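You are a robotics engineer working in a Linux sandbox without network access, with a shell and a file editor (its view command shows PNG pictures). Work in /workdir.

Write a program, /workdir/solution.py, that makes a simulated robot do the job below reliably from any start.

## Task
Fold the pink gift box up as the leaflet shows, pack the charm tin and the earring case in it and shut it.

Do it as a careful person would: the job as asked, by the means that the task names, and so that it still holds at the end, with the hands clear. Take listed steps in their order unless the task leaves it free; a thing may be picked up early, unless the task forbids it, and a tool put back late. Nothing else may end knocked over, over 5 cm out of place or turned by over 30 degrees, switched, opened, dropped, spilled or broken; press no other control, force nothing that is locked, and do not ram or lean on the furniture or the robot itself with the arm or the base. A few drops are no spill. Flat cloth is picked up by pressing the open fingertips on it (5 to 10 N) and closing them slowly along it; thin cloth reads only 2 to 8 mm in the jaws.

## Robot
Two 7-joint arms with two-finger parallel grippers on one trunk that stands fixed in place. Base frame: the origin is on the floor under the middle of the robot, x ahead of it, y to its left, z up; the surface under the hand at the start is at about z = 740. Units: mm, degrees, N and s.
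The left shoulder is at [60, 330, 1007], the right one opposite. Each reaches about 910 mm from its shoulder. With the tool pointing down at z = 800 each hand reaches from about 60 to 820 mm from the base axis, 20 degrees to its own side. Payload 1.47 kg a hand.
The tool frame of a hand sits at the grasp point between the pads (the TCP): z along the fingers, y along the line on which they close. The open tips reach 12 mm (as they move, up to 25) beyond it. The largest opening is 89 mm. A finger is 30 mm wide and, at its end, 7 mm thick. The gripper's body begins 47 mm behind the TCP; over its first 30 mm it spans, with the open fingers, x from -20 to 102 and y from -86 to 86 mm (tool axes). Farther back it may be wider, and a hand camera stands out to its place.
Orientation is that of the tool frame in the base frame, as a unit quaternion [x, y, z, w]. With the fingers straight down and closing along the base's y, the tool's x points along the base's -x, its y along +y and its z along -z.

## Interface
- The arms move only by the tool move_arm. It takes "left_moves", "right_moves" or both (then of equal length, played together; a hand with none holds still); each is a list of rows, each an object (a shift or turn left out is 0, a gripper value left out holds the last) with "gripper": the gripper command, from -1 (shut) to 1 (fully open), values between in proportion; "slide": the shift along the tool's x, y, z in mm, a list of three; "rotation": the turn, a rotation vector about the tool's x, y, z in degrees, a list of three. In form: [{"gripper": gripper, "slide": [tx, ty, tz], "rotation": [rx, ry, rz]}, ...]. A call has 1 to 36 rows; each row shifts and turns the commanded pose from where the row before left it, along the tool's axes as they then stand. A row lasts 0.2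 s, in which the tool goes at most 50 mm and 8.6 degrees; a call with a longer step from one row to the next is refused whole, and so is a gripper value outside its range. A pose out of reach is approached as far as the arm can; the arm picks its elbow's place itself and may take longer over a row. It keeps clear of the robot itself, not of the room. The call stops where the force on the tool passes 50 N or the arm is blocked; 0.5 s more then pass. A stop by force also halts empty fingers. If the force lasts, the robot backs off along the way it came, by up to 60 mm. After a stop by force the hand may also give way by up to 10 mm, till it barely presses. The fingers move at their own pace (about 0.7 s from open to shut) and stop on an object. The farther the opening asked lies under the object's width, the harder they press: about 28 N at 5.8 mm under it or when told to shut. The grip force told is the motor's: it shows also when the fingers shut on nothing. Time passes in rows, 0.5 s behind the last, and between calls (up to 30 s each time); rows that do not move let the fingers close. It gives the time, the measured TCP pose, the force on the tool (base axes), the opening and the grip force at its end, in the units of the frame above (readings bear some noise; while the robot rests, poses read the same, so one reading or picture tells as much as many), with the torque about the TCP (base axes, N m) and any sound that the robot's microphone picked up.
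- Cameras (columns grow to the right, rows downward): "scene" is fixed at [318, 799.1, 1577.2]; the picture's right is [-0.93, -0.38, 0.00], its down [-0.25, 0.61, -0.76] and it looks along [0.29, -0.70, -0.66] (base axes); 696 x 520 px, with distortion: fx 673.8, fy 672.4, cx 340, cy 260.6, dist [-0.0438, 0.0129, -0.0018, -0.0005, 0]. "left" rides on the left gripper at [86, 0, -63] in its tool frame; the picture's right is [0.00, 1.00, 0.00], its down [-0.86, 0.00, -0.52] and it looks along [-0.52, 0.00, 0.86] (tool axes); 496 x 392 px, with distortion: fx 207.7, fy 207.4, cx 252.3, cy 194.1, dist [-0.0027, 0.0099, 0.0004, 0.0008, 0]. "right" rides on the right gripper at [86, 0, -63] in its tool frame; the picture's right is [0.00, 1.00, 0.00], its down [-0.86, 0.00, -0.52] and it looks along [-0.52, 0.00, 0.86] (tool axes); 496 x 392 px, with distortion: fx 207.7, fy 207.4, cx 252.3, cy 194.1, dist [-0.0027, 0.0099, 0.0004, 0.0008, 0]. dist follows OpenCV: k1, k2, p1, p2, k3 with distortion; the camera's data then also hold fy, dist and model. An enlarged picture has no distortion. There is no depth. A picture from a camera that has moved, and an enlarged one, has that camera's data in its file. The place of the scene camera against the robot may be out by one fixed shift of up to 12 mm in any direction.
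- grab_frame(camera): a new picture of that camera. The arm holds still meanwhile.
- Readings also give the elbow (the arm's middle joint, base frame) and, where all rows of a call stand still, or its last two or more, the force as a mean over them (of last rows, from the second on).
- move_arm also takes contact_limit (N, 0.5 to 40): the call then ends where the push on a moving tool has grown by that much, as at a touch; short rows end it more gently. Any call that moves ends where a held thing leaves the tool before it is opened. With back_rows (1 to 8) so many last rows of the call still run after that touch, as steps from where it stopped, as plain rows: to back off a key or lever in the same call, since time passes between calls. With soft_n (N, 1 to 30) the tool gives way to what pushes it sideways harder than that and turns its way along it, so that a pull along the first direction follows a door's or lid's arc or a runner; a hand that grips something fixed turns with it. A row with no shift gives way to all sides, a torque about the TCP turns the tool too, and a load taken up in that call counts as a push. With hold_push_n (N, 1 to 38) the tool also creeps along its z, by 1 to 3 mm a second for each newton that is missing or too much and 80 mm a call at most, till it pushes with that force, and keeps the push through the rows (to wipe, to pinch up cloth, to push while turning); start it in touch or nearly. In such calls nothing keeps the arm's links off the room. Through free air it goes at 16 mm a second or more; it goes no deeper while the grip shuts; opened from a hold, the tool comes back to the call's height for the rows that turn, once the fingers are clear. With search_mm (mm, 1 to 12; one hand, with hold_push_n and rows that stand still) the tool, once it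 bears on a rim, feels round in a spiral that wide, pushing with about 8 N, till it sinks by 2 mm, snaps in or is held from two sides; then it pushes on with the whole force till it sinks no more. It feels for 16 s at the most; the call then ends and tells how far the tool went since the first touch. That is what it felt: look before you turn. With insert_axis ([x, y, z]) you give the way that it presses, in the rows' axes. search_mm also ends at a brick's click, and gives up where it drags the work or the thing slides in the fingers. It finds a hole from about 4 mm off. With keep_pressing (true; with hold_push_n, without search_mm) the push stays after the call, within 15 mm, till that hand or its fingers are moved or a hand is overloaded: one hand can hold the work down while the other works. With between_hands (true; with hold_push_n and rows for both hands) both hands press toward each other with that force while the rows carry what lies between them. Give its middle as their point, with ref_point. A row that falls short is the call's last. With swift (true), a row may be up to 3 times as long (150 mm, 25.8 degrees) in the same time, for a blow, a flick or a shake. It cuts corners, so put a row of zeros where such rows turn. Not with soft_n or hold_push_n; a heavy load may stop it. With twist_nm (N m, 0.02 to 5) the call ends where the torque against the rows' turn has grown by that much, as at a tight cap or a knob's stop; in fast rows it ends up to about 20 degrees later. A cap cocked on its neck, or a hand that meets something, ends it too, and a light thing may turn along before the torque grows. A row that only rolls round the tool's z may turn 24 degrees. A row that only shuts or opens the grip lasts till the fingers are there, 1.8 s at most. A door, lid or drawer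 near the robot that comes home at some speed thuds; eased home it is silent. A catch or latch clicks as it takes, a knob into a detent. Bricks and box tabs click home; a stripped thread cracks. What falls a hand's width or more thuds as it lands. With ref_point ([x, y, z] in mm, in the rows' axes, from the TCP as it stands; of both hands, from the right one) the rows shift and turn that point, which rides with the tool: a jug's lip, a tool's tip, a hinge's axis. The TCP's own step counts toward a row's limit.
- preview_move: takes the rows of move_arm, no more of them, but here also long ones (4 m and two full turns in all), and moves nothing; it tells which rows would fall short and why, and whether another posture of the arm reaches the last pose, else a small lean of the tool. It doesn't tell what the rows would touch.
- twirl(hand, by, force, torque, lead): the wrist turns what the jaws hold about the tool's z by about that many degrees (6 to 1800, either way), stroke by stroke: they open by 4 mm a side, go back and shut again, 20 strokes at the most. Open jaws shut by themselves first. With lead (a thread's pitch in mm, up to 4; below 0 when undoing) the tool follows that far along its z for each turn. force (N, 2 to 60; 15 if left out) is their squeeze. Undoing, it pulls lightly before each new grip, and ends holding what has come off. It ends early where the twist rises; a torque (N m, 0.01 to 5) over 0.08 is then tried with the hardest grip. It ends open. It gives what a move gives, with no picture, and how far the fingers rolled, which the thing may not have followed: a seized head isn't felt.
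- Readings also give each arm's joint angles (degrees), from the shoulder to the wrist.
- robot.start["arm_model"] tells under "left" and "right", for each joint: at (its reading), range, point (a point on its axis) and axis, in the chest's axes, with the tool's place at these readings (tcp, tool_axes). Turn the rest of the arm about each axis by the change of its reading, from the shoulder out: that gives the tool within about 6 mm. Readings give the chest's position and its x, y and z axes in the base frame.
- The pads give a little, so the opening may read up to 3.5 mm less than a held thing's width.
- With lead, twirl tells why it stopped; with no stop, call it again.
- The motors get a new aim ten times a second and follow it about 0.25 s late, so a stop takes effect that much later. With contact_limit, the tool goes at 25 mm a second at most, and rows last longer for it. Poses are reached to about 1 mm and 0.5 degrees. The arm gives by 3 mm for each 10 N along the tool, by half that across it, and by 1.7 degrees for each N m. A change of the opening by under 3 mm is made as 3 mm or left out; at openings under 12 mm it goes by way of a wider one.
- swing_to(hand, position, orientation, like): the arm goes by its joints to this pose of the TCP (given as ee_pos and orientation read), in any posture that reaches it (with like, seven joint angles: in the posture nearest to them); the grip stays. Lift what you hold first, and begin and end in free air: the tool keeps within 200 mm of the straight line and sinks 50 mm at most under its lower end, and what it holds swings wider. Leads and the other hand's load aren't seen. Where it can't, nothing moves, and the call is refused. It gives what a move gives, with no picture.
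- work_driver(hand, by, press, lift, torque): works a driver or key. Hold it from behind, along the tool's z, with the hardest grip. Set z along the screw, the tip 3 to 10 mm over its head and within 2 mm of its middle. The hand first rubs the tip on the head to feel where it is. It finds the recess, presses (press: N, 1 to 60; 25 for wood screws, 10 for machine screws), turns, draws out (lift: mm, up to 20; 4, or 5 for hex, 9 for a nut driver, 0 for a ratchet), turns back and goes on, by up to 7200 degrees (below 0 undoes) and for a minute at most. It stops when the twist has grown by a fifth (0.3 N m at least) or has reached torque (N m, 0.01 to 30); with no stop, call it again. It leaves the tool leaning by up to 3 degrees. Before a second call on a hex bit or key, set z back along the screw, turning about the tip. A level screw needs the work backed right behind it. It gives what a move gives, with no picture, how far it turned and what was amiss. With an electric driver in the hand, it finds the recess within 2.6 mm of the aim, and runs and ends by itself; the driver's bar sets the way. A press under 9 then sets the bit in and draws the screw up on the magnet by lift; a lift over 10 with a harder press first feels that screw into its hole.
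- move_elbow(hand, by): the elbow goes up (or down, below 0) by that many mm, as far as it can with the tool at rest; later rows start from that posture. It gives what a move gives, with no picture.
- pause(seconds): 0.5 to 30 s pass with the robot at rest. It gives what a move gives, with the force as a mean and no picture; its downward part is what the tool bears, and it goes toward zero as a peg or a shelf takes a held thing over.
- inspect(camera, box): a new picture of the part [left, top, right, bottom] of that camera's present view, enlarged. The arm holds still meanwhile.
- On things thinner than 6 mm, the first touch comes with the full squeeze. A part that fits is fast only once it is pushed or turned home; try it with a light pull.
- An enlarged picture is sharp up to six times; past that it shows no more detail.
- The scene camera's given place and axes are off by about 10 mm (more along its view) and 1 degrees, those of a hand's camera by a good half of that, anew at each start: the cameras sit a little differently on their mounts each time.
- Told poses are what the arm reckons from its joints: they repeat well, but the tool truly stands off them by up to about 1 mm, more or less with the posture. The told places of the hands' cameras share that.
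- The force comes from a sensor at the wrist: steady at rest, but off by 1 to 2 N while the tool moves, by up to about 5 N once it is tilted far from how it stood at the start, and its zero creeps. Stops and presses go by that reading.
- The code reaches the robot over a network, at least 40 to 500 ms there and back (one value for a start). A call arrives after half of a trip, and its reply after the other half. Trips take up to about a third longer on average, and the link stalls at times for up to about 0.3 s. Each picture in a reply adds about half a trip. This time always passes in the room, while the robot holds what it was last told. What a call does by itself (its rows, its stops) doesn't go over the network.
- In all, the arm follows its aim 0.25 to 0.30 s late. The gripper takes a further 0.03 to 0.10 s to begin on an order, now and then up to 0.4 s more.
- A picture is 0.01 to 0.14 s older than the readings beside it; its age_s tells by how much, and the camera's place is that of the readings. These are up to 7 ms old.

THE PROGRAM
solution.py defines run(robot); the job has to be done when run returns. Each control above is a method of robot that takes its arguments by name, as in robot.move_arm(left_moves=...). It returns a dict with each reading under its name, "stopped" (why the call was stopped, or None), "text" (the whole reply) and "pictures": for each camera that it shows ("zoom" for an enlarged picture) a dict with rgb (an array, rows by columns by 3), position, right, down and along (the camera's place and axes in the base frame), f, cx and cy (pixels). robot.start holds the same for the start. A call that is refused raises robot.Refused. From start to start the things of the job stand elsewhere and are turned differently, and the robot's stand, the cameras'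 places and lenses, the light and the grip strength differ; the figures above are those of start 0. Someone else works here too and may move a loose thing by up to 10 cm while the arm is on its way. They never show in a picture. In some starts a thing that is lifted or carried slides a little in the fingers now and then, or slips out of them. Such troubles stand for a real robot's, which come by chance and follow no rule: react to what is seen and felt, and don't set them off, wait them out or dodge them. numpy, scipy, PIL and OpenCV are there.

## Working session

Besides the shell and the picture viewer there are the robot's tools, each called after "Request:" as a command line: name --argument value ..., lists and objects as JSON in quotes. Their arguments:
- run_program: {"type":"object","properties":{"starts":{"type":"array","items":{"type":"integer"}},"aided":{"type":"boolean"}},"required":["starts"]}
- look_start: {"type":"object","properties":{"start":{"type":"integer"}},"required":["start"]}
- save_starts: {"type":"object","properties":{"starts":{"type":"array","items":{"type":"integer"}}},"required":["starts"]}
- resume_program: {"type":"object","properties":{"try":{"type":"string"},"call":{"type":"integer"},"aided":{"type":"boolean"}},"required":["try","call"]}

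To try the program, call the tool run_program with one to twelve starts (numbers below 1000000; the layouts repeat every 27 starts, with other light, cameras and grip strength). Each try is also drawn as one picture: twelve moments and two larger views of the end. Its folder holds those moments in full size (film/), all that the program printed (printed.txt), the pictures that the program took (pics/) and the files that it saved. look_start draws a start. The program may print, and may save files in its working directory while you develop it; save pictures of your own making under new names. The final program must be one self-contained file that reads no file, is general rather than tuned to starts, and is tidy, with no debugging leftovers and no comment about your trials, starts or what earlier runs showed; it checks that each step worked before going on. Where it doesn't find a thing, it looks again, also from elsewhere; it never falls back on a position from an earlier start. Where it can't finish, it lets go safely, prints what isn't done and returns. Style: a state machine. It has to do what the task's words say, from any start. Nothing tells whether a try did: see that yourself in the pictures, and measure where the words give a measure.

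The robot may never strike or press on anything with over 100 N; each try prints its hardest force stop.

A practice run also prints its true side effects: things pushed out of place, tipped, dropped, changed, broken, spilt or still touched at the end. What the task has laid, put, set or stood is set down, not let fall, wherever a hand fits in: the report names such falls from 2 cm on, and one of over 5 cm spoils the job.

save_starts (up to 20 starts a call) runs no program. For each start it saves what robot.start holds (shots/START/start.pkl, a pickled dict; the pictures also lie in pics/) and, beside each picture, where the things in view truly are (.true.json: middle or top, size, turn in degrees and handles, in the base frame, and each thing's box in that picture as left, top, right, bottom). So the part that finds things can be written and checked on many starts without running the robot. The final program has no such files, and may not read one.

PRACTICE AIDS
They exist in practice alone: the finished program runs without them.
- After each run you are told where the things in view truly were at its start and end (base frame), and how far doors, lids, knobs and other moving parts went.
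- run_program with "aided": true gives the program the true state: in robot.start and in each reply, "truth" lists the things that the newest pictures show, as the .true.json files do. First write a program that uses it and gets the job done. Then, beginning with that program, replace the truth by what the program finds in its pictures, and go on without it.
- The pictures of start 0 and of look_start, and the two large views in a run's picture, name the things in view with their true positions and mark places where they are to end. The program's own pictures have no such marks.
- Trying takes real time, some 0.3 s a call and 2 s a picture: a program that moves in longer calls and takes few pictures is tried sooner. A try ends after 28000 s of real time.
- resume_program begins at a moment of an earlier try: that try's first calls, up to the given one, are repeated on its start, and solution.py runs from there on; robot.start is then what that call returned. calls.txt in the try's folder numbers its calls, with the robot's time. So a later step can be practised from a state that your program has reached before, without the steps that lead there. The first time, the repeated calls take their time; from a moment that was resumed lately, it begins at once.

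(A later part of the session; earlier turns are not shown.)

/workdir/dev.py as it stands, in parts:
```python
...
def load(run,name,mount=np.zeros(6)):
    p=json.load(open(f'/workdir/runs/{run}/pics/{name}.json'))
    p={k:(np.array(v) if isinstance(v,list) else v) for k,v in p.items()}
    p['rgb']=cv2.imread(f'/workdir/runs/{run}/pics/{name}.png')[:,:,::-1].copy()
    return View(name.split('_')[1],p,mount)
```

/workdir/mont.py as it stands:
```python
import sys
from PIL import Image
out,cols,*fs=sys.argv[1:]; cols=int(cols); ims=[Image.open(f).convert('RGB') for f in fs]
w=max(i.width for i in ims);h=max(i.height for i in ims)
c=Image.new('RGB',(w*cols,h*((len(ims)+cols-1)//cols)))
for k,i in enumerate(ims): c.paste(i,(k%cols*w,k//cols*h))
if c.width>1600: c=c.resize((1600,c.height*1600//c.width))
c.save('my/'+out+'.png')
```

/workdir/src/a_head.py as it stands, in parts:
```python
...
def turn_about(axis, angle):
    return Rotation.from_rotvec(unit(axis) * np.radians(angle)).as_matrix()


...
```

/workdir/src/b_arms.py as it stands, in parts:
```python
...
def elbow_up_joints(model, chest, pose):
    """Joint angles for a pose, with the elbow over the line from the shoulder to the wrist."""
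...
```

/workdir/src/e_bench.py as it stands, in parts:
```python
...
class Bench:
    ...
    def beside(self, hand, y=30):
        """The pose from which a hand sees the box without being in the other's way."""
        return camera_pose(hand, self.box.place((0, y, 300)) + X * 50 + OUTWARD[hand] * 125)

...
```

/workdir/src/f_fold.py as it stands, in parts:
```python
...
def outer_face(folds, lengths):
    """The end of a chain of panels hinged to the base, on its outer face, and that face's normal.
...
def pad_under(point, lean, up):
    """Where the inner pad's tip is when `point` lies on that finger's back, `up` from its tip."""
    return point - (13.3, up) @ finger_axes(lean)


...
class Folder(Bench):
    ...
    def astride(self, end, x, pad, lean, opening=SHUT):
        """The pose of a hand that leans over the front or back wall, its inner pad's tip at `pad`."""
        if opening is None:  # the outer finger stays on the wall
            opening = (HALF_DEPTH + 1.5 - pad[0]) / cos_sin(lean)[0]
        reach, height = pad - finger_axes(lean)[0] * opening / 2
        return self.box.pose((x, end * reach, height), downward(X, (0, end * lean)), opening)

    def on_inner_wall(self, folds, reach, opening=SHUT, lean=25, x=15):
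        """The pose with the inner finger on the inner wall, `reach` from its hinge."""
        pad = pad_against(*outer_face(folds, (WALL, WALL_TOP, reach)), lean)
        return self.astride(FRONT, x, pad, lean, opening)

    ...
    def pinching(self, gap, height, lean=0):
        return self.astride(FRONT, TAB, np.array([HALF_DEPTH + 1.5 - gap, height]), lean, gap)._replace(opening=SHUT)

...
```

```bash
cd /workdir; grep -h 'out of reach' runs/058_start6/*.txt logs/018.txt | head -3 | cut -c1-300; sed -n '130,148p' runs/058_start6/calls.txt | tr '\n' ';'; ls state | grep -E '^(018|021|027|025|019)_' | tr '\n' ' '; cat > /tmp/a.py <<'E'
import glob,pickle
for f in sorted(glob.glob('/workdir/src/[a-h]_*.py')): exec(open(f).read())
np.set_printoptions(precision=0,suppress=True,linewidth=160)
st=pickle.load(open('/workdir/shots/6/start.pkl','rb')); am=st['arm_model']; ch=np.array(st['chest position'])
print(am['right']['range'],am['left']['range'])
class R: start=st
j=Job(R)
for x in (440,492,511):
  j.box=Box(x,0,-92)
  edge,_=outer_face((0,0,0),(WALL,WALL_TOP,INNER_WALL)); p=j.astride(FRONT,15,pad_under(edge,25,27)+(25,40),25)
  print(x,p.p,np.array(elbow_up_joints(am['right'],ch,p)))
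  p=j.beside(RIGHT); print('beside',p.p,np.array(elbow_up_joints(am['right'],ch,p)))
E
python3 /tmp/a.py; python3 mont.py a 2 runs/058_start6/film/$(ls runs/058_start6/film | tail -1) runs/058_start6/film/$(ls runs/058_start6/film | tail -3 | head -1); ls runs/058_start6/film
```

```text
Trouble in locking the front wall: a pose is out of reach
139    !! right hand out of reach, approached as far as the arm can: row 15 (row 15: joint 3, 7 at its end (1 is at the shoulder);
139 crease_front_wall TROUBLE a pose is out of reach | true [492.0, 3.0, 741.0] -92.0 err[0.2 0.6] -0.6 RS=71/71 RFE=79/81 RBE=91/91 LS=71/72 LFE=81/81 LBE=91/91
130 343.6 s move_arm;131 347.7 s move_arm;132 351.7 s move_arm;133 352.0 s grab_frame;134 353.9 s move_arm;135 357.8 s move_arm;136 361.4 s move_arm;137 363.6 s move_arm;138 363.9 s grab_frame;139 368.3 s move_arm;140 371.4 s move_arm;141 375.4 s move_arm;142 378.3 s move_arm;143 380.0 s move_arm;144 382.2 s move_arm;145 384.7 s move_arm;146 387.1 s move_arm;147 389.6 s move_arm;148 391.0 s move_arm;018_105.pkl 018_133.pkl 018_19.pkl 018_43.pkl 018_53.pkl 018_63.pkl 018_72.pkl 018_75.pkl 019_120.pkl 019_151.pkl 019_19.pkl 019_207.pkl 019_217.pkl 019_233.pkl 019_248.pkl 019_267.pkl 019_285.pkl 019_43.pkl 019_53.pkl 019_62.pkl 019_65.pkl 019_93.pkl 021_107.pkl 021_135.pkl 021_179.pkl 021_19.pkl 021_213.pkl 021_223.pkl 021_238.pkl 021_253.pkl 021_272.pkl 021_290.pkl 021_43.pkl 021_53.pkl 021_63.pkl 021_73.pkl 021_76.pkl 025_105.pkl 025_132.pkl 025_164.pkl 025_19.pkl 025_224.pkl 025_234.pkl 025_250.pkl 025_265.pkl 025_284.pkl 025_302.pkl 025_43.pkl 025_53.pkl 025_63.pkl 025_73.pkl 025_76.pkl 027_126.pkl 027_159.pkl 027_19.pkl 027_214.pkl 027_224.pkl 027_240.pkl 027_255.pkl 027_274.pkl 027_292.pkl 027_43.pkl 027_54.pkl 027_64.pkl 027_67.pkl 027_98.pkl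 [[-175.0, 175.0], [-116.0, 118.0], [-175.0, 175.0], [-3.0, 181.0], [-175.0, 175.0], [-95.0, 178.0], [-175.0, 175.0]] [[-175.0, 175.0], [-116.0, 118.0], [-175.0, 175.0], [-3.0, 181.0], [-175.0, 175.0], [-95.0, 178.0], [-175.0, 175.0]]
440 [230.  -8. 772.] [ 69.   4.   0. 152. -59.  28. 175.]
beside [ 458. -126.  954.] [ 30. -13.   0. 139. -14.  40.  40.]
492 [282.  -8. 772.] [ 60.   7.   0. 149. -63.  25. 175.]
beside [ 510. -126.  954.] [ 27.  -5.   0. 130. -13.  39.  36.]
511 [301.  -8. 772.] [ 57.   8.   0. 147. -63.  24. 175.]
beside [ 529. -126.  954.] [ 26.  -2.   0. 126. -12.  39.  34.]
00_0s.png
01_17s.png
02_51s.png
03_69s.png
04_94s.png
05_119s.png
06_156s.png
07_184s.png
08_230s.png
09_273s.png
10_341s.png
11_391s.png
```

View /workdir/runs/058_start6/film.png

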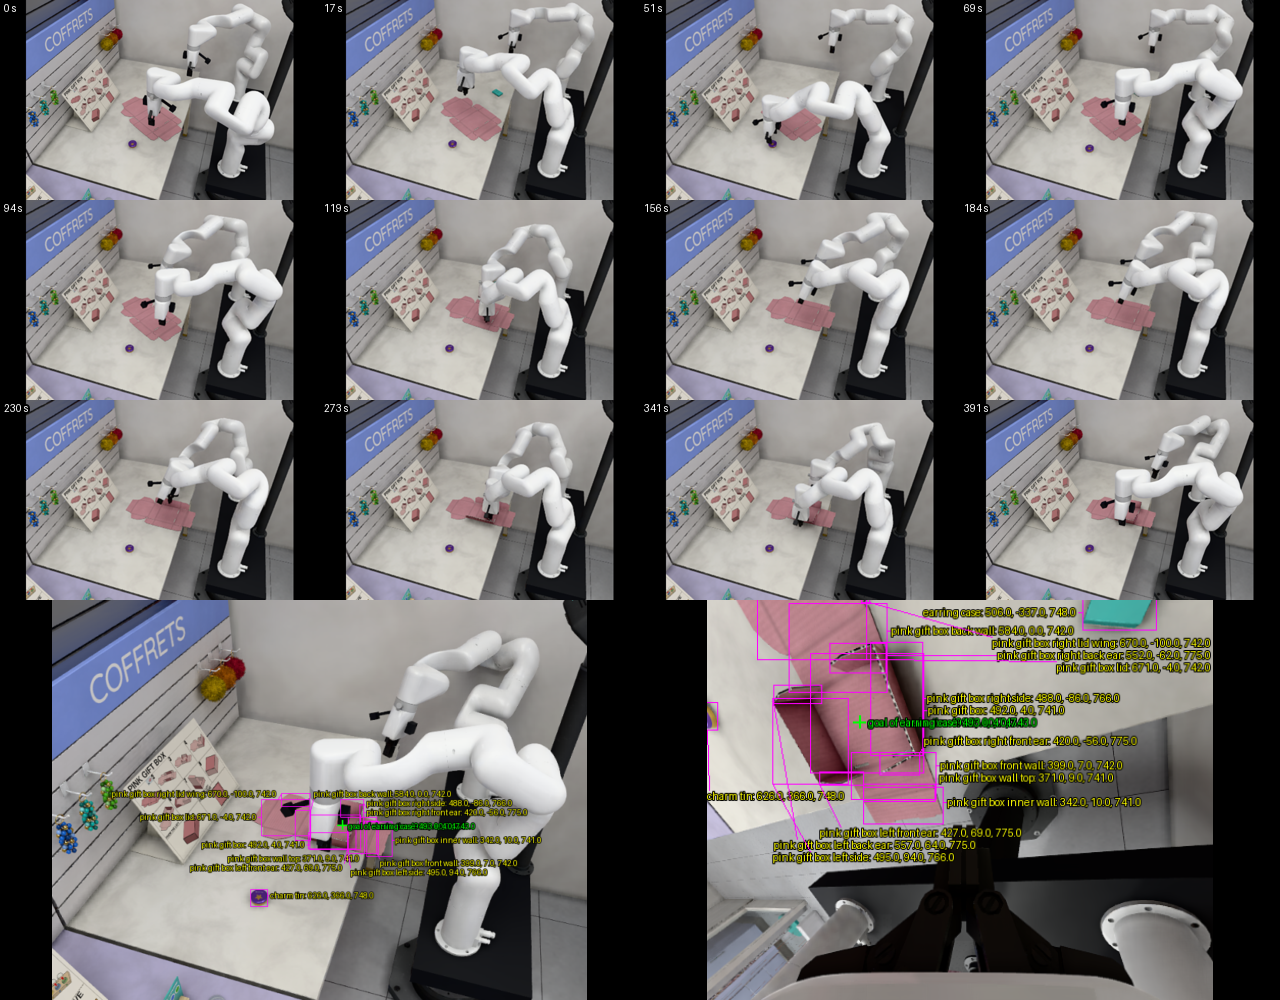

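```bash
cd /workdir; cat > /tmp/a.py <<'E'
import glob,pickle,copy
for f in sorted(glob.glob('/workdir/src/[a-h]_*.py')): exec(open(f).read())
np.set_printoptions(precision=0,suppress=True,linewidth=160)
st=pickle.load(open('/workdir/shots/6/start.pkl','rb')); am=copy.deepcopy(st['arm_model']); ch=np.array(st['chest position'])
am['right']['range'][6]=[-300,300]
class R: start=st
j=Job(R)
def tilt(p,b):
    tip=p.p+p.axes[:,2]*24.5; A=p.axes@turn_about(Y,b); return Pose(tip-A[:,2]*24.5,A)
for x,y in ((440,0),(492,0),(440,-50)):
  j.box=Box(x,y,-92); print(x,y)
  def under(angle, up, gap=(0, 0)):
      edge, _ = outer_face((angle, angle / 12, angle / 12), (WALL, WALL_TOP, INNER_WALL))
      return j.astride(FRONT, 15, pad_under(edge, 25, up) + gap, 25)
  P={'hover':under(0,27,(25,110)),'u0':under(0,33,(25,0)),'u30':under(30,25),'u55':under(55,22),'w35':j.on_inner_wall((35,4,4),46),'w90':j.on_inner_wall((90,5,5),35),'top':j.on_inner_wall((90,70,20),45,58,x=45),'pinch':j.pinching(10,8)}
  for k,p in P.items():
    print(' ',k.ljust(6),*[np.array(elbow_up_joints(am['right'],ch,tilt(p,b)))[[1,4,5,6]] for b in (0,-10,-20,-30,10)])
E
python3 /tmp/a.py
```

```text
440 0
  hover  [-10. -42.  37. 198.] [-15. -53.  23. 203.] [-17. -80.   9. 220.] [ -9.  39. -28. 124.] [ -3. -36.  49. 196.]
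  u0     [ 14. -73.  24. 228.] [  13. -104.   18.  253.] [ 26.  32. -41. 138.] [ 12. 175.  27. -48.] [ 17. -52.  35. 213.]
  u30    [  2. -56.  27. 205.] [ -0. -80.  15. 221.] [  7.  46. -26. 116.] [  1. 175.  11. -50.] [  7. -44.  40. 199.]
  u55    [ -3. -48.  30. 192.] [ -6. -62.  15. 199.] [  0.  72. -18.  85.] [ -3. 175.   3. -41.] [  3. -41.  43. 190.]
  w35    [ -2. -51.  30. 199.] [ -5. -68.  16. 210.] [  2.  63. -22. 100.] [ -3. 175.   7. -53.] [  3. -41.  43. 195.]
  w90    [ -1. -45.  29. 182.] [ -4. -53.  13. 184.] [  4. 113. -13.  33.] [ -0. 144.   1.  -8.] [  4. -41.  43. 182.]
  top    [  6. -59.  20. 189.] [  6. -80.   6. 203.] [ 10. 175.  -5. -77.] [  6. 144.  10. -14.] [  9. -50.  35. 186.]
  pinch  [ 13.   0.  29. 134.] [ 11.  22.  20. 113.] [10. 55. 18. 82.] [10. 80. 23. 54.] [ 17. -10.  41. 146.]
492 0
  hover  [ -7. -45.  33. 192.] [-11. -56.  18. 197.] [-10. -88.   4. 220.] [ -7. 175.   1. -55.] [ -0. -39.  46. 191.]
  u0     [ 17. -76.  22. 223.] [  16. -109.   15.  250.] [ 16. 175.  14. -73.] [ 15. 175.  24. -45.] [ 20. -56.  33. 209.]
  u30    [  6. -58.  25. 200.] [  4. -82.  12. 216.] [  9.  31. -24. 118.] [  5. 174.  10. -38.] [ 10. -47.  38. 194.]
  u55    [  2. -49.  27. 186.] [ -0. -61.  12. 192.] [  3.  54. -14.  93.] [  3. 154.   3. -19.] [  7. -43.  41. 185.]
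  w35    [  2. -52.  27. 194.] [ -0. -70.  12. 204.] [  4.  46. -19. 105.] [  2. 171.   6. -35.] [  7. -44.  41. 190.]
  w90    [  5. -44.  27. 176.] [  2. -49.  11. 175.] [ 5. 61. -8. 78.] [  5. 122.   3.  11.] [  9. -42.  41. 177.]
  top    [ 11. -57.  19. 182.] [ 11. -72.   4. 191.] [ 15. 135.  -4.  -4.] [ 12. 129.  10.  -3.] [ 14. -50.  34. 181.]
  pinch  [ 18.   0.  32. 130.] [ 16.  20.  24. 111.] [16. 48. 22. 83.] [16. 72. 26. 58.] [ 22. -11.  43. 141.]
440 -50
  hover  [-20. -43.  36. 195.] [-26. -51.  22. 196.] [-28. -73.   5. 206.] [-21.  38. -25. 122.] [-12. -37.  48. 195.]
  u0     [  9. -83.  23. 234.] [   8. -116.   17.  261.] [  8. 175.  20. -66.] [  7. 175.  30. -45.] [ 12. -59.  32. 217.]
  u30    [ -5. -61.  24. 205.] [ -7. -88.  12. 223.] [  1.  33. -29. 123.] [ -6. 175.  12. -41.] [ -0. -48.  37. 199.]
  u55    [-11. -50.  27. 189.] [-13. -64.  11. 195.] [ -8.  55. -17.  97.] [-10. 160.   4. -25.] [ -5. -44.  41. 189.]
  w35    [-10. -53.  27. 197.] [-13. -72.  13. 207.] [ -6.  50. -23. 108.] [-11. 175.   7. -40.] [ -4. -44.  40. 195.]
  w90    [ -8. -47.  25. 179.] [-10. -52.   9. 178.] [ -7.  57. -10.  84.] [ -7. 130.   4.   3.] [ -3. -43.  40. 181.]
  top    [  1. -65.  17. 189.] [  2. -91.   2. 207.] [  5. 156.  -1. -29.] [  1. 133.  13. -10.] [  4. -54.  31. 185.]
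  pinch  [  8.   0.  27. 129.] [  6.  24.  20. 105.] [ 6. 55. 19. 75.] [ 7. 77. 26. 50.] [ 12. -12.  38. 142.]
```

```bash
cd /workdir; ls; wc -l src/*; cat solution.py; cat devrun.py
```

```text
__pycache__
data
dev.py
devrun.py
exp_roll.py
kin.py
lg
lib.py
logs
looks.py
mont.py
my
pic.py
pics
rect.py
runs
shots
sm
solution.py
src
start0
state
steps.py
sub.py
t1.py
t2.py
t3.py
t4.py
t5.py
t6.py
   67 src/a_head.py
  170 src/b_arms.py
   97 src/c_box.py
  260 src/d_vision.py
  127 src/e_bench.py
  278 src/f_fold.py
  133 src/g_carry.py
  334 src/h_job.py
 1466 total
exec(open('/workdir/devrun.py').read())
def run(robot): devrun(robot)
# dev wrapper: exec'd by solution.py
import inspect,glob,time,pickle,os,traceback
for f in sorted(glob.glob('/workdir/src/[a-z]_*.py')): exec(compile(open(f).read(),f,'exec'))
np.set_printoptions(precision=1,suppress=True,linewidth=200)
SHORT=lambda n:'LID' if n=='lid' else ''.join(w[0] for w in n.replace('lid ','').split()).upper()
class Spy:
    def __init__(s,r): s.r=r; s.start=r.start; s.Refused=r.Refused; s.n=0; s.T={}; s.take(r.start); s.log=[]
    def take(s,x):
        if isinstance(x,dict):
            for t in x.get('truth') or []: s.T[t['name'].replace('pink gift box','').strip() or 'box']=t
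        return x
    def __getattr__(s,k):
        def f(**kw):
            s.n+=1; x=s.take(getattr(s.r,k)(**kw))
            if x.get('stopped'): s.say('   stop',x['stopped'][:60])
            for l in x['text'].split('\n'):
                if 'heard' in l or 'out of reach' in l: s.say('   !!',l[:120])
            if s.watch and k=='move_arm' and any(f.function in s.watch for f in inspect.stack(0)):
                s.job.arms.reading=x; s.job.tag('  . g%.0f'%x['right_gripper_force' if 'right_moves' in kw else 'left_gripper_force'],'left' if 'left_moves' in kw else 'right')
            return x
        return f
    watch=()
    def say(s,*a):
        with open(s.logname,'a') as f: print(s.n,*a,file=f)
    def angles(s): return {SHORT(k):t['now'] for k,t in s.T.items() if 'now' in t}
class Dev(Job):
    stop_at=None
    def tag(s,t,h=None):
        T=s.robot.T; o=t
        if h and s.box: o+=f" {h[0]}{s.box.local(s.arms.tip(h))} F{s.arms.force(h)@s.box.axes} oF{s.arms.force(OTHER[h])@s.box.axes} w{s.arms.width(h)}"
        if 'box' in T and s.box:
            b=T['box']; A=s.robot.angles(); o+=f" | true {b['centre']} {b['yaw']} err{-s.box.local(b['centre'])[:2]} {wrap(s.box.yaw-b['yaw']):.1f} "
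            o+=' '.join(f"{SHORT(n)}={A[SHORT(n)]:.0f}/{v:.0f}" for n,v in s.box.folds.items() if SHORT(n) in A and (abs(v)>2 or abs(A[SHORT(n)])>2))
        elif s.box: o+=f" | ({s.box.x:.0f},{s.box.y:.0f},{s.box.yaw:.1f}) "+' '.join(f"{SHORT(n)}={v:.0f}" for n,v in s.box.folds.items() if abs(v)>2)
        s.robot.say(o)
def traced(name):
    def f(s,*a,**k):
        try: r=getattr(Job,name)(s,*a,**k)
        except Trouble as e: s.tag(f'{name} TROUBLE {e}'); raise
        h=a[0] if a and isinstance(a[0],str) and a[0] in HANDS else 'left' if name in('bear_on_back_ears','press_tabs_home','lift_lid_by_flap','crease_back_wall','lower_lid','tuck_flap') else 'right' if name in('crease_front_wall','roll_inner_wall','press','carry_by_front_wall') else None
        x=''
        if name=='look': h=None; x=f' {s.share:.2f}'
        if name in('take','set_down'): x=str([(it.name[:5],s.seen[it].p[:2],round(s.seen[it].misfit,1),s.robot.T.get(it.name,{}).get('centre')) for it in s.seen])
        if name=='offset_in_hand': x=str(r)
        if name=='survey': x=f' P1 {s.folding_place.x} {s.mounts["left"]} {s.mounts["right"]}'
        if name in STATES:
            x+=' -> '+(r.__name__ if r else 'END')
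            if r: s.save(r.__name__)
        s.tag(('== ' if name in STATES else '')+name+x,h)
        if name in STATES and r and r.__name__==s.stop_at: return None
        return r
    f.__name__=name; return f
STATES=[n for n,v in vars(Job).items() if callable(v) and n in 'survey clear_space place_blank fold_sides fold_ears roll_front_wall lock_tabs fold_wings turn_box fold_flap raise_back_wall pack_tin pack_case shut_lid check finish'.split()]
for n in STATES+[n for n in 'look press lift_edge sweep sweep_ear stand_sides crease_front_wall bear_on_back_ears roll_inner_wall press_tabs_home carry_by_front_wall lift_lid_by_flap crease_back_wall lower_lid tuck_flap take set_down offset_in_hand search recover'.split() if hasattr(Job,n)]: setattr(Dev,n,traced(n))
_fit=fit
def fit(*a,**k):
    r=_fit(*a,**k); Dev.share=r[1]; return r
def _pack(v):
    if isinstance(v,Box): return ('BOX',v.x,v.y,v.yaw,v.folds)
    if isinstance(v,Item): return ('ITEM',v.name)
    if isinstance(v,Sighting): return ('SIGHT',*v)
    if isinstance(v,Pose): return ('POSE',*v)
    if isinstance(v,dict): return {_pack(k):_pack(x) for k,x in v.items()}
    if isinstance(v,set): return {_pack(x) for x in v}
    return v
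def _unpack(v):
    if isinstance(v,tuple) and v and isinstance(v[0],str):
        if v[0]=='BOX': return Box(*v[1:])
        if v[0]=='ITEM': return TIN if v[1]==TIN.name else CASE
        if v[0]=='SIGHT': return Sighting(*v[1:])
        if v[0]=='POSE': return Pose(*v[1:])
    if isinstance(v,dict): return {_unpack(k):_unpack(x) for k,x in v.items()}
    if isinstance(v,set): return {_unpack(x) for x in v}
    return v
def key(r): return '%.1f_%.0f_%.0f'%(r['time_s'],r['left_ee_pos'][0],r['right_ee_pos'][1])
def save(s,state):
    d={k:_pack(v) for k,v in vars(s).items() if k not in('robot','arms') and not callable(v)}
    pickle.dump((state,d,_pack(s.arms.aim),s.robot.n,s.robot.start.get('arm_model')),open(f'/workdir/state/{s.robot.name}_{s.robot.n}.pkl','wb'))
Dev.save=save
def begin(robot,resume=None):
    spy=Spy(robot); n=len(glob.glob('/workdir/logs/*'))
    while True:
        try: os.close(os.open(f'/workdir/logs/{n:03d}.txt',os.O_CREAT|os.O_EXCL)); break
        except FileExistsError: n+=1
    spy.name=f'{n:03d}'; spy.logname=f'/workdir/logs/{n:03d}.txt'; print('log',spy.name); spy.say(os.getcwd(),time.ctime())
    first='survey'
    if resume:
        first,d,aim,spy.n,am=pickle.load(open(f'/workdir/state/{resume}.pkl','rb'))
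        spy.start=dict(robot.start)
        if 'left_ee_pos' not in spy.start: spy.start.update(robot.pause(seconds=0.5)); spy.n+=1
        spy.start['arm_model']=am
    j=Dev(spy); spy.job=j
    if resume: vars(j).update({k:_unpack(v) for k,v in d.items()}); j.arms.aim=_unpack(aim)
    return j,first
def devrun(robot,resume=None,stop_at=None,watch=()):
    j,first=begin(robot,resume); first={'pack':'pack_tin'}.get(first,first); j.robot.watch=watch; j.stop_at=stop_at
    try: j.run(getattr(j,first))
    except Exception as e: j.robot.say(traceback.format_exc()[-900:]); print('EXC',repr(e)[:200])
    j.tag('end t=%.0f %s'%(j.arms.reading['time_s'],time.ctime()))
```

```bash
cd /workdir; cat src/a_head.py src/b_arms.py src/c_box.py
```

```text
"""Fold the pink gift box, pack the charm tin and the earring case, and shut it.

The job is a state machine (class Job). Each state looks at the box with a hand camera, does one
step of the leaflet, and checks the result before it names the next state.

Box frame: origin under the middle of the base, +x to the right side wall, +y to the lid, z up.
Units are mm, degrees and N.
"""
import re
from collections import Counter, namedtuple
from itertools import product

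import cv2
import numpy as np
from scipy.spatial.transform import Rotation

X, Y, Z = np.eye(3)
TABLE = 740.0
LEFT, RIGHT = 'left', 'right'
HANDS = (LEFT, RIGHT)
OTHER = {LEFT: RIGHT, RIGHT: LEFT}
SHOULDER = {LEFT: np.array([60.0, 330.0, 1007.0]), RIGHT: np.array([60.0, -330.0, 1007.0])}
OUTWARD = {LEFT: Y, RIGHT: -Y}


class Trouble(Exception):
    """A step did not go as it should."""


# ---------------------------------------------------------------------------------- geometry

def unit(v):
    return np.asarray(v, float) / np.linalg.norm(v)


def cos_sin(angle):
    return np.array([np.cos(np.radians(angle)), np.sin(np.radians(angle))])


def turn_about(axis, angle):
    return Rotation.from_rotvec(unit(axis) * np.radians(angle)).as_matrix()


def turn_z(angle):
    c, s = cos_sin(angle)
    return np.array([[c, -s, 0], [s, c, 0], [0, 0, 1]])


def wrap(angle):
    return (angle + 180) % 360 - 180


def bearing(v):
    return np.degrees(np.arctan2(v[1], v[0]))


def level(v):
    return np.array([v[0], v[1], 0.0])


def downward(camera, lean=(0, 0)):
    """Tool axes: fingers down, camera toward `camera`, hand leaning by `lean` (degrees in x, y)."""
    x = unit(level(camera))
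    axes = np.column_stack([x, np.cross(-Z, x), -Z])
    angle = np.hypot(lean[0], lean[1])
    return turn_about(np.cross(Z, level(lean)), angle) @ axes if angle else axes


# -------------------------------------------------------------------------------------- arms

SHUT, WIDE = 0.0, 88.7
WRIST_BEHIND_TCP = 247.0
Pose = namedtuple('Pose', 'p axes opening', defaults=(None, None, None))
STILL = [Pose()]


def finger_reach(opening):
    """How far the fingertips stand beyond the TCP."""
    return np.interp(opening, [0, 20, 40, 60, 75, WIDE], [24.5, 25.2, 23.9, 20.8, 16.9, 12])


def wrist_distance(hand, pose):
    return np.linalg.norm(pose.p - pose.axes[:, 2] * WRIST_BEHIND_TCP - SHOULDER[hand])


def elbow_up_joints(model, chest, pose):
    """Joint angles for a pose, with the elbow over the line from the shoulder to the wrist."""
    at, limits = np.radians(model['at']), np.radians(model['range'])
    points, axes = np.array(model['point']) + chest, np.array(model['axis'])

    def forward(q):
        turn, shift, joints = np.eye(3), np.zeros(3), []
        for point, axis, change in zip(points, axes, q - at):
            joints.append((turn @ point + shift, turn @ axis))
            own = Rotation.from_rotvec(axis * change).as_matrix()
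            shift, turn = shift + turn @ (point - own @ point), turn @ own
        return turn @ (model['tcp'] + chest) + shift, turn @ np.array(model['tool_axes']).T, joints

    heading = np.radians(bearing(pose.p - points[0])) * axes[0][2]
    q = np.array([heading, 0.3, 0, 1.8, 0, 1.1, 0])
    for _ in range(100):
        p, tool, joints = forward(q)
        error = np.r_[(pose.p - p) / 300, Rotation.from_matrix(pose.axes @ tool.T).as_rotvec()]
        slope = np.array([np.r_[np.cross(axis, p - point) / 300, axis] for point, axis in joints]).T
        slope[:, 2] = 0
        change = slope.T @ np.linalg.solve(slope @ slope.T + 1e-4 * np.eye(6), error)
        q = np.clip(q + change / max(1, np.abs(change).max() / 0.4), *limits.T)
    return np.degrees(q).tolist()


class Arms:
    """Moves the hands through poses in the base frame and keeps the newest readings."""

    def __init__(self, robot):
        self.robot = robot
        self.reading = robot.start
        self.aim = {hand: self.pose(hand) for hand in HANDS}
        self.clicks = 0

    def pose(self, hand):
        axes = Rotation.from_quat(self.reading[hand + '_orientation']).as_matrix()
        return Pose(np.array(self.reading[hand + '_ee_pos'], float), axes)

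    def width(self, hand):
        return self.reading[hand + '_width']

    def grips(self, hand):
        return self.width(hand) > 1 and self.reading[hand + '_gripper_force'] > 5

    def force(self, hand):
        return np.array(self.reading.get(hand + '_mean force', self.reading[hand + '_ft_force']))

    def tip(self, hand):
        p, axes, _ = self.pose(hand)
        return p + axes[:, 2] * finger_reach(self.width(hand))

    def settle(self, hand):
        """Take the measured pose for the commanded one; the hand must bear no load."""
        self.aim[hand] = self.pose(hand)

    def _call(self, control, **arguments):
        self.reading = getattr(self.robot, control)(**arguments)
        for heard in re.findall(r'heard:.*', self.reading['text']):
            self.clicks += heard.count('click')
        return self.reading

    def _interpolate(self, paths, step, turn_step):
        """Each hand's poses row by row, with no row longer than `step` and `turn_step`."""
        rows = {hand: [self.aim[hand]] for hand in paths}
        for i in range(max(map(len, paths.values()))):
            legs, count = {}, 1
            for hand, path in paths.items():
                start, goal = rows[hand][-1], path[min(i, len(path) - 1)]
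                shift = np.zeros(3) if goal.p is None else goal.p - start.p
                end_axes = start.axes if goal.axes is None else goal.axes
                turn = Rotation.from_matrix(start.axes.T @ end_axes).as_rotvec()
                legs[hand] = start, shift, turn, goal.opening
                count = max(count, np.linalg.norm(shift) / step, np.degrees(np.linalg.norm(turn)) / turn_step)
            for hand, (start, shift, turn, opening) in legs.items():
                for part in np.linspace(0, 1, int(np.ceil(count)) + 1)[1:]:
                    axes = start.axes @ Rotation.from_rotvec(turn * part).as_matrix()
                    rows[hand].append(Pose(start.p + shift * part, axes, opening))
        return rows

    @staticmethod
    def _row(start, end):
        row = {'slide': (start.axes.T @ (end.p - start.p)).tolist(),
               'rotation': Rotation.from_matrix(start.axes.T @ end.axes).as_rotvec(degrees=True).tolist()}
        if end.opening is not None:
            row['gripper'] = float(np.clip(2 * end.opening / WIDE - 1, -1, 1))
        return row

    def move_both(self, paths, step=40, turn=8, touch=None, carrying=False):
        """Follow the paths. False if a touch of `touch` N, or the loss of a load, ended them."""
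        rows = self._interpolate(paths, step, turn)
        options = {'contact_limit': touch} if touch else {}
        while (count := min(36, len(next(iter(rows.values()))) - 1)) > 0:
            moves = {hand + '_moves': [self._row(*poses[i:i + 2]) for i in range(count)]
                     for hand, poses in rows.items()}
            reply = self._call('move_arm', **moves, **options)
            stop, short = reply['stopped'], 'out of reach' in reply['text']
            if not stop and not short:
                rows = {hand: poses[count:] for hand, poses in rows.items()}
                self.aim.update({hand: Pose(*poses[0][:2]) for hand, poses in rows.items()})
                continue
            idle = {hand: [aim] for hand, aim in self.aim.items() if hand not in rows}
            for hand in HANDS if stop else rows:
                self.settle(hand)
            if short:
                raise Trouble('a pose is out of reach')
            if 'left the tool' in stop and not carrying:
                done = re.search(r'row (\d+)', stop)
                done = int(done.group(1)) if done else count
                rest = {hand: poses[done:] for hand, poses in rows.items()}
                return self.move_both({**idle, **rest}, step, turn, touch)
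            if 'left the tool' in stop or (touch and 'passed its limit' not in stop):
                return False
            raise Trouble('the arm was stopped: ' + stop)
        return True

    def move(self, hand, path, **options):
        return self.move_both({hand: path}, **options)

    def shift(self, hand, by, **options):
        return self.move(hand, [Pose(self.aim[hand].p + by)] + STILL * 2, **options)

    def grip(self, hand, opening):
        return self.move(hand, [Pose(opening=opening)] * 3)

    def travel(self, hand, goal, height, down=False):
        """Go up, across with the fingertips at least `height` over the table, and down if asked."""
        def lifted(pose):
            tip = pose.p + pose.axes[:, 2] * finger_reach(SHUT)
            return pose.p + Z * max(0, TABLE + height - tip[2])

        def roll(pose):
            return wrap(bearing(pose.axes[:, 0]) - bearing(pose.p - SHOULDER[hand]))

        start = self.aim[hand]
        path = [Pose(lifted(start))]
        turn = roll(goal) - roll(start)
        if abs(turn) > 120:
            path.append(Pose((lifted(start) + lifted(goal)) / 2, turn_z(turn / 2) @ start.axes))
        path.append(goal._replace(p=lifted(goal)))
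        self.move(hand, path + ([goal] if down else []) + STILL)

    def swing(self, hand, goal):
        """Go by the joints to a pose in free air, in the elbow-up posture."""
        start = self.robot.start
        like = elbow_up_joints(start['arm_model'][hand], np.array(start['chest position']), goal)
        reply = self._call('swing_to', hand=hand, position=goal.p.tolist(), like=like,
                           orientation=Rotation.from_matrix(goal.axes).as_quat().tolist())
        self.settle(hand)
        if reply['stopped']:
            raise Trouble('the arm was stopped: ' + reply['stopped'])


# ----------------------------------------------------------------------------------- the box

CARD = 2.7
HALF_WIDTH, HALF_DEPTH, WALL = 81.45, 66.5, 51.15
EAR_HINGE, WALL_TOP, INNER_WALL, LID, FLAP = 63.15, 6.75, 49.6, 122.95, 43.5
WING_HINGE, WING_MIDDLE, TAB = 77.05, 194.0, 45.0
SIDE = {RIGHT: 1, LEFT: -1}
Panel = namedtuple('Panel', 'parent hinge outward outline')


def _panels():
    """The panels of the flat blank, each after the one that it is hinged to."""
    def both_halves(*corners):
        return np.array(corners + tuple((-x, y) for x, y in corners[::-1]), float)

    front, back = -HALF_DEPTH - WALL, HALF_DEPTH + WALL
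    inner, flap = front - WALL_TOP, back + LID
    panels = {
        'base': Panel(None, X, X, both_halves((80.1, -HALF_DEPTH), (80.1, HALF_DEPTH))),
        'front wall': Panel('base', -Y * HALF_DEPTH, -Y, both_halves((82.8, front - 1), (82.8, -HALF_DEPTH))),
        'wall top': Panel('front wall', Y * front, -Y, both_halves((79, inner), (79, front))),
        'inner wall': Panel('wall top', Y * inner, -Y, both_halves(
            (27, -174), (29, -177), (61, -177), (63, -174), (75.5, -174), (79, inner))),
        'back wall': Panel('base', Y * HALF_DEPTH, Y, both_halves((HALF_WIDTH, HALF_DEPTH), (HALF_WIDTH, back))),
        'lid': Panel('back wall', Y * back, Y, both_halves((75.7, back), (75.7, flap))),
        'flap': Panel('lid', Y * flap, Y, both_halves((72.5, flap), (61, flap + FLAP)))}
    side = np.array([(HALF_WIDTH, -64), (132.7, -64), (132.7, 64), (HALF_WIDTH, 64)])
    ears = {end: np.array([(84.7, EAR_HINGE), (131, EAR_HINGE), (131, tip - 19.5), (121, tip), (84.7, tip)]) * (1, y)
            for end, y, tip in (('front', -1, 123.5), ('back', 1, 121.8))}
    wing = np.array([(WING_HINGE, 123.5), (85, 125.5), (94, 131), (103.5, 141.5), (109.5, 151), (120.2, 171.3),
                     (120.2, 217.5), (WING_HINGE, 234.5)])
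    for name, x in SIDE.items():
        panels[name + ' side'] = Panel('base', X * x * HALF_WIDTH, X * x, side * (x, 1))
        panels[name + ' wing'] = Panel('lid', X * x * WING_HINGE, X * x, wing * (x, 1))
        for end, y in (('front', -1), ('back', 1)):
            panels[f'{name} {end} ear'] = Panel(name + ' side', Y * y * EAR_HINGE, Y * y, ears[end] * (x, 1))
    return panels


PANELS = _panels()


class Box:
    """Where the box stands and how far each of its panels is folded."""

    def __init__(self, x, y, yaw, folds=None):
        self.x, self.y, self.yaw = x, y, yaw
        self.folds = dict(folds or dict.fromkeys(PANELS, 0.0))
        self.origin, self.axes = np.array([x, y, TABLE]), turn_z(yaw)

    def moved(self, dx=0, dy=0, turn=0):
        return Box(self.x + dx, self.y + dy, wrap(self.yaw + turn), self.folds)

    def folded(self, folds):
        return Box(self.x, self.y, self.yaw, {**self.folds, **folds})

    def is_near(self, other, shift, turn):
        return np.linalg.norm(self.origin - other.origin) < shift and abs(wrap(self.yaw - other.yaw)) < turn

    def lid_rise(self):
        """The angle at which the lid's end stands over the back wall's hinge."""
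        wall = self.folds['back wall']
        return bearing(WALL * cos_sin(wall) + LID * cos_sin(wall + self.folds['lid']))

    def place(self, points):
        return self.origin + np.asarray(points, float) @ self.axes.T

    def local(self, points):
        return (np.asarray(points, float) - self.origin) @ self.axes

    def pose(self, tip, axes, opening=SHUT):
        """The tool's pose with its fingertips at `tip`; both are given in the box frame."""
        axes = self.axes @ axes
        return Pose(self.place(tip) - axes[:, 2] * finger_reach(opening), axes, opening)

    def frames(self):
        """For each panel, the turn and shift that take points of the flat blank to their places."""
        frames = {None: (self.axes, self.origin)}
        for name, panel in PANELS.items():
            turn, shift = frames[panel.parent]
            own = turn_about((panel.outward[1], -panel.outward[0], 0), self.folds[name])
            hinge = panel.hinge + Z * CARD / 2
            frames[name] = turn @ own, shift + turn @ (hinge - own @ hinge)
        del frames[None]
        return frames

    def faces(self, eye):
        """For each panel, the corners of the face that is turned toward `eye`, flat and in place."""
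        faces = {}
        for name, (turn, shift) in self.frames().items():
            outline = PANELS[name].outline
            inner_face = (eye - shift) @ turn[:, 2] > CARD / 2
            flat = np.column_stack([outline, np.full(len(outline), CARD * inner_face)])
            faces[name] = flat, flat @ turn.T + shift
        return faces
```

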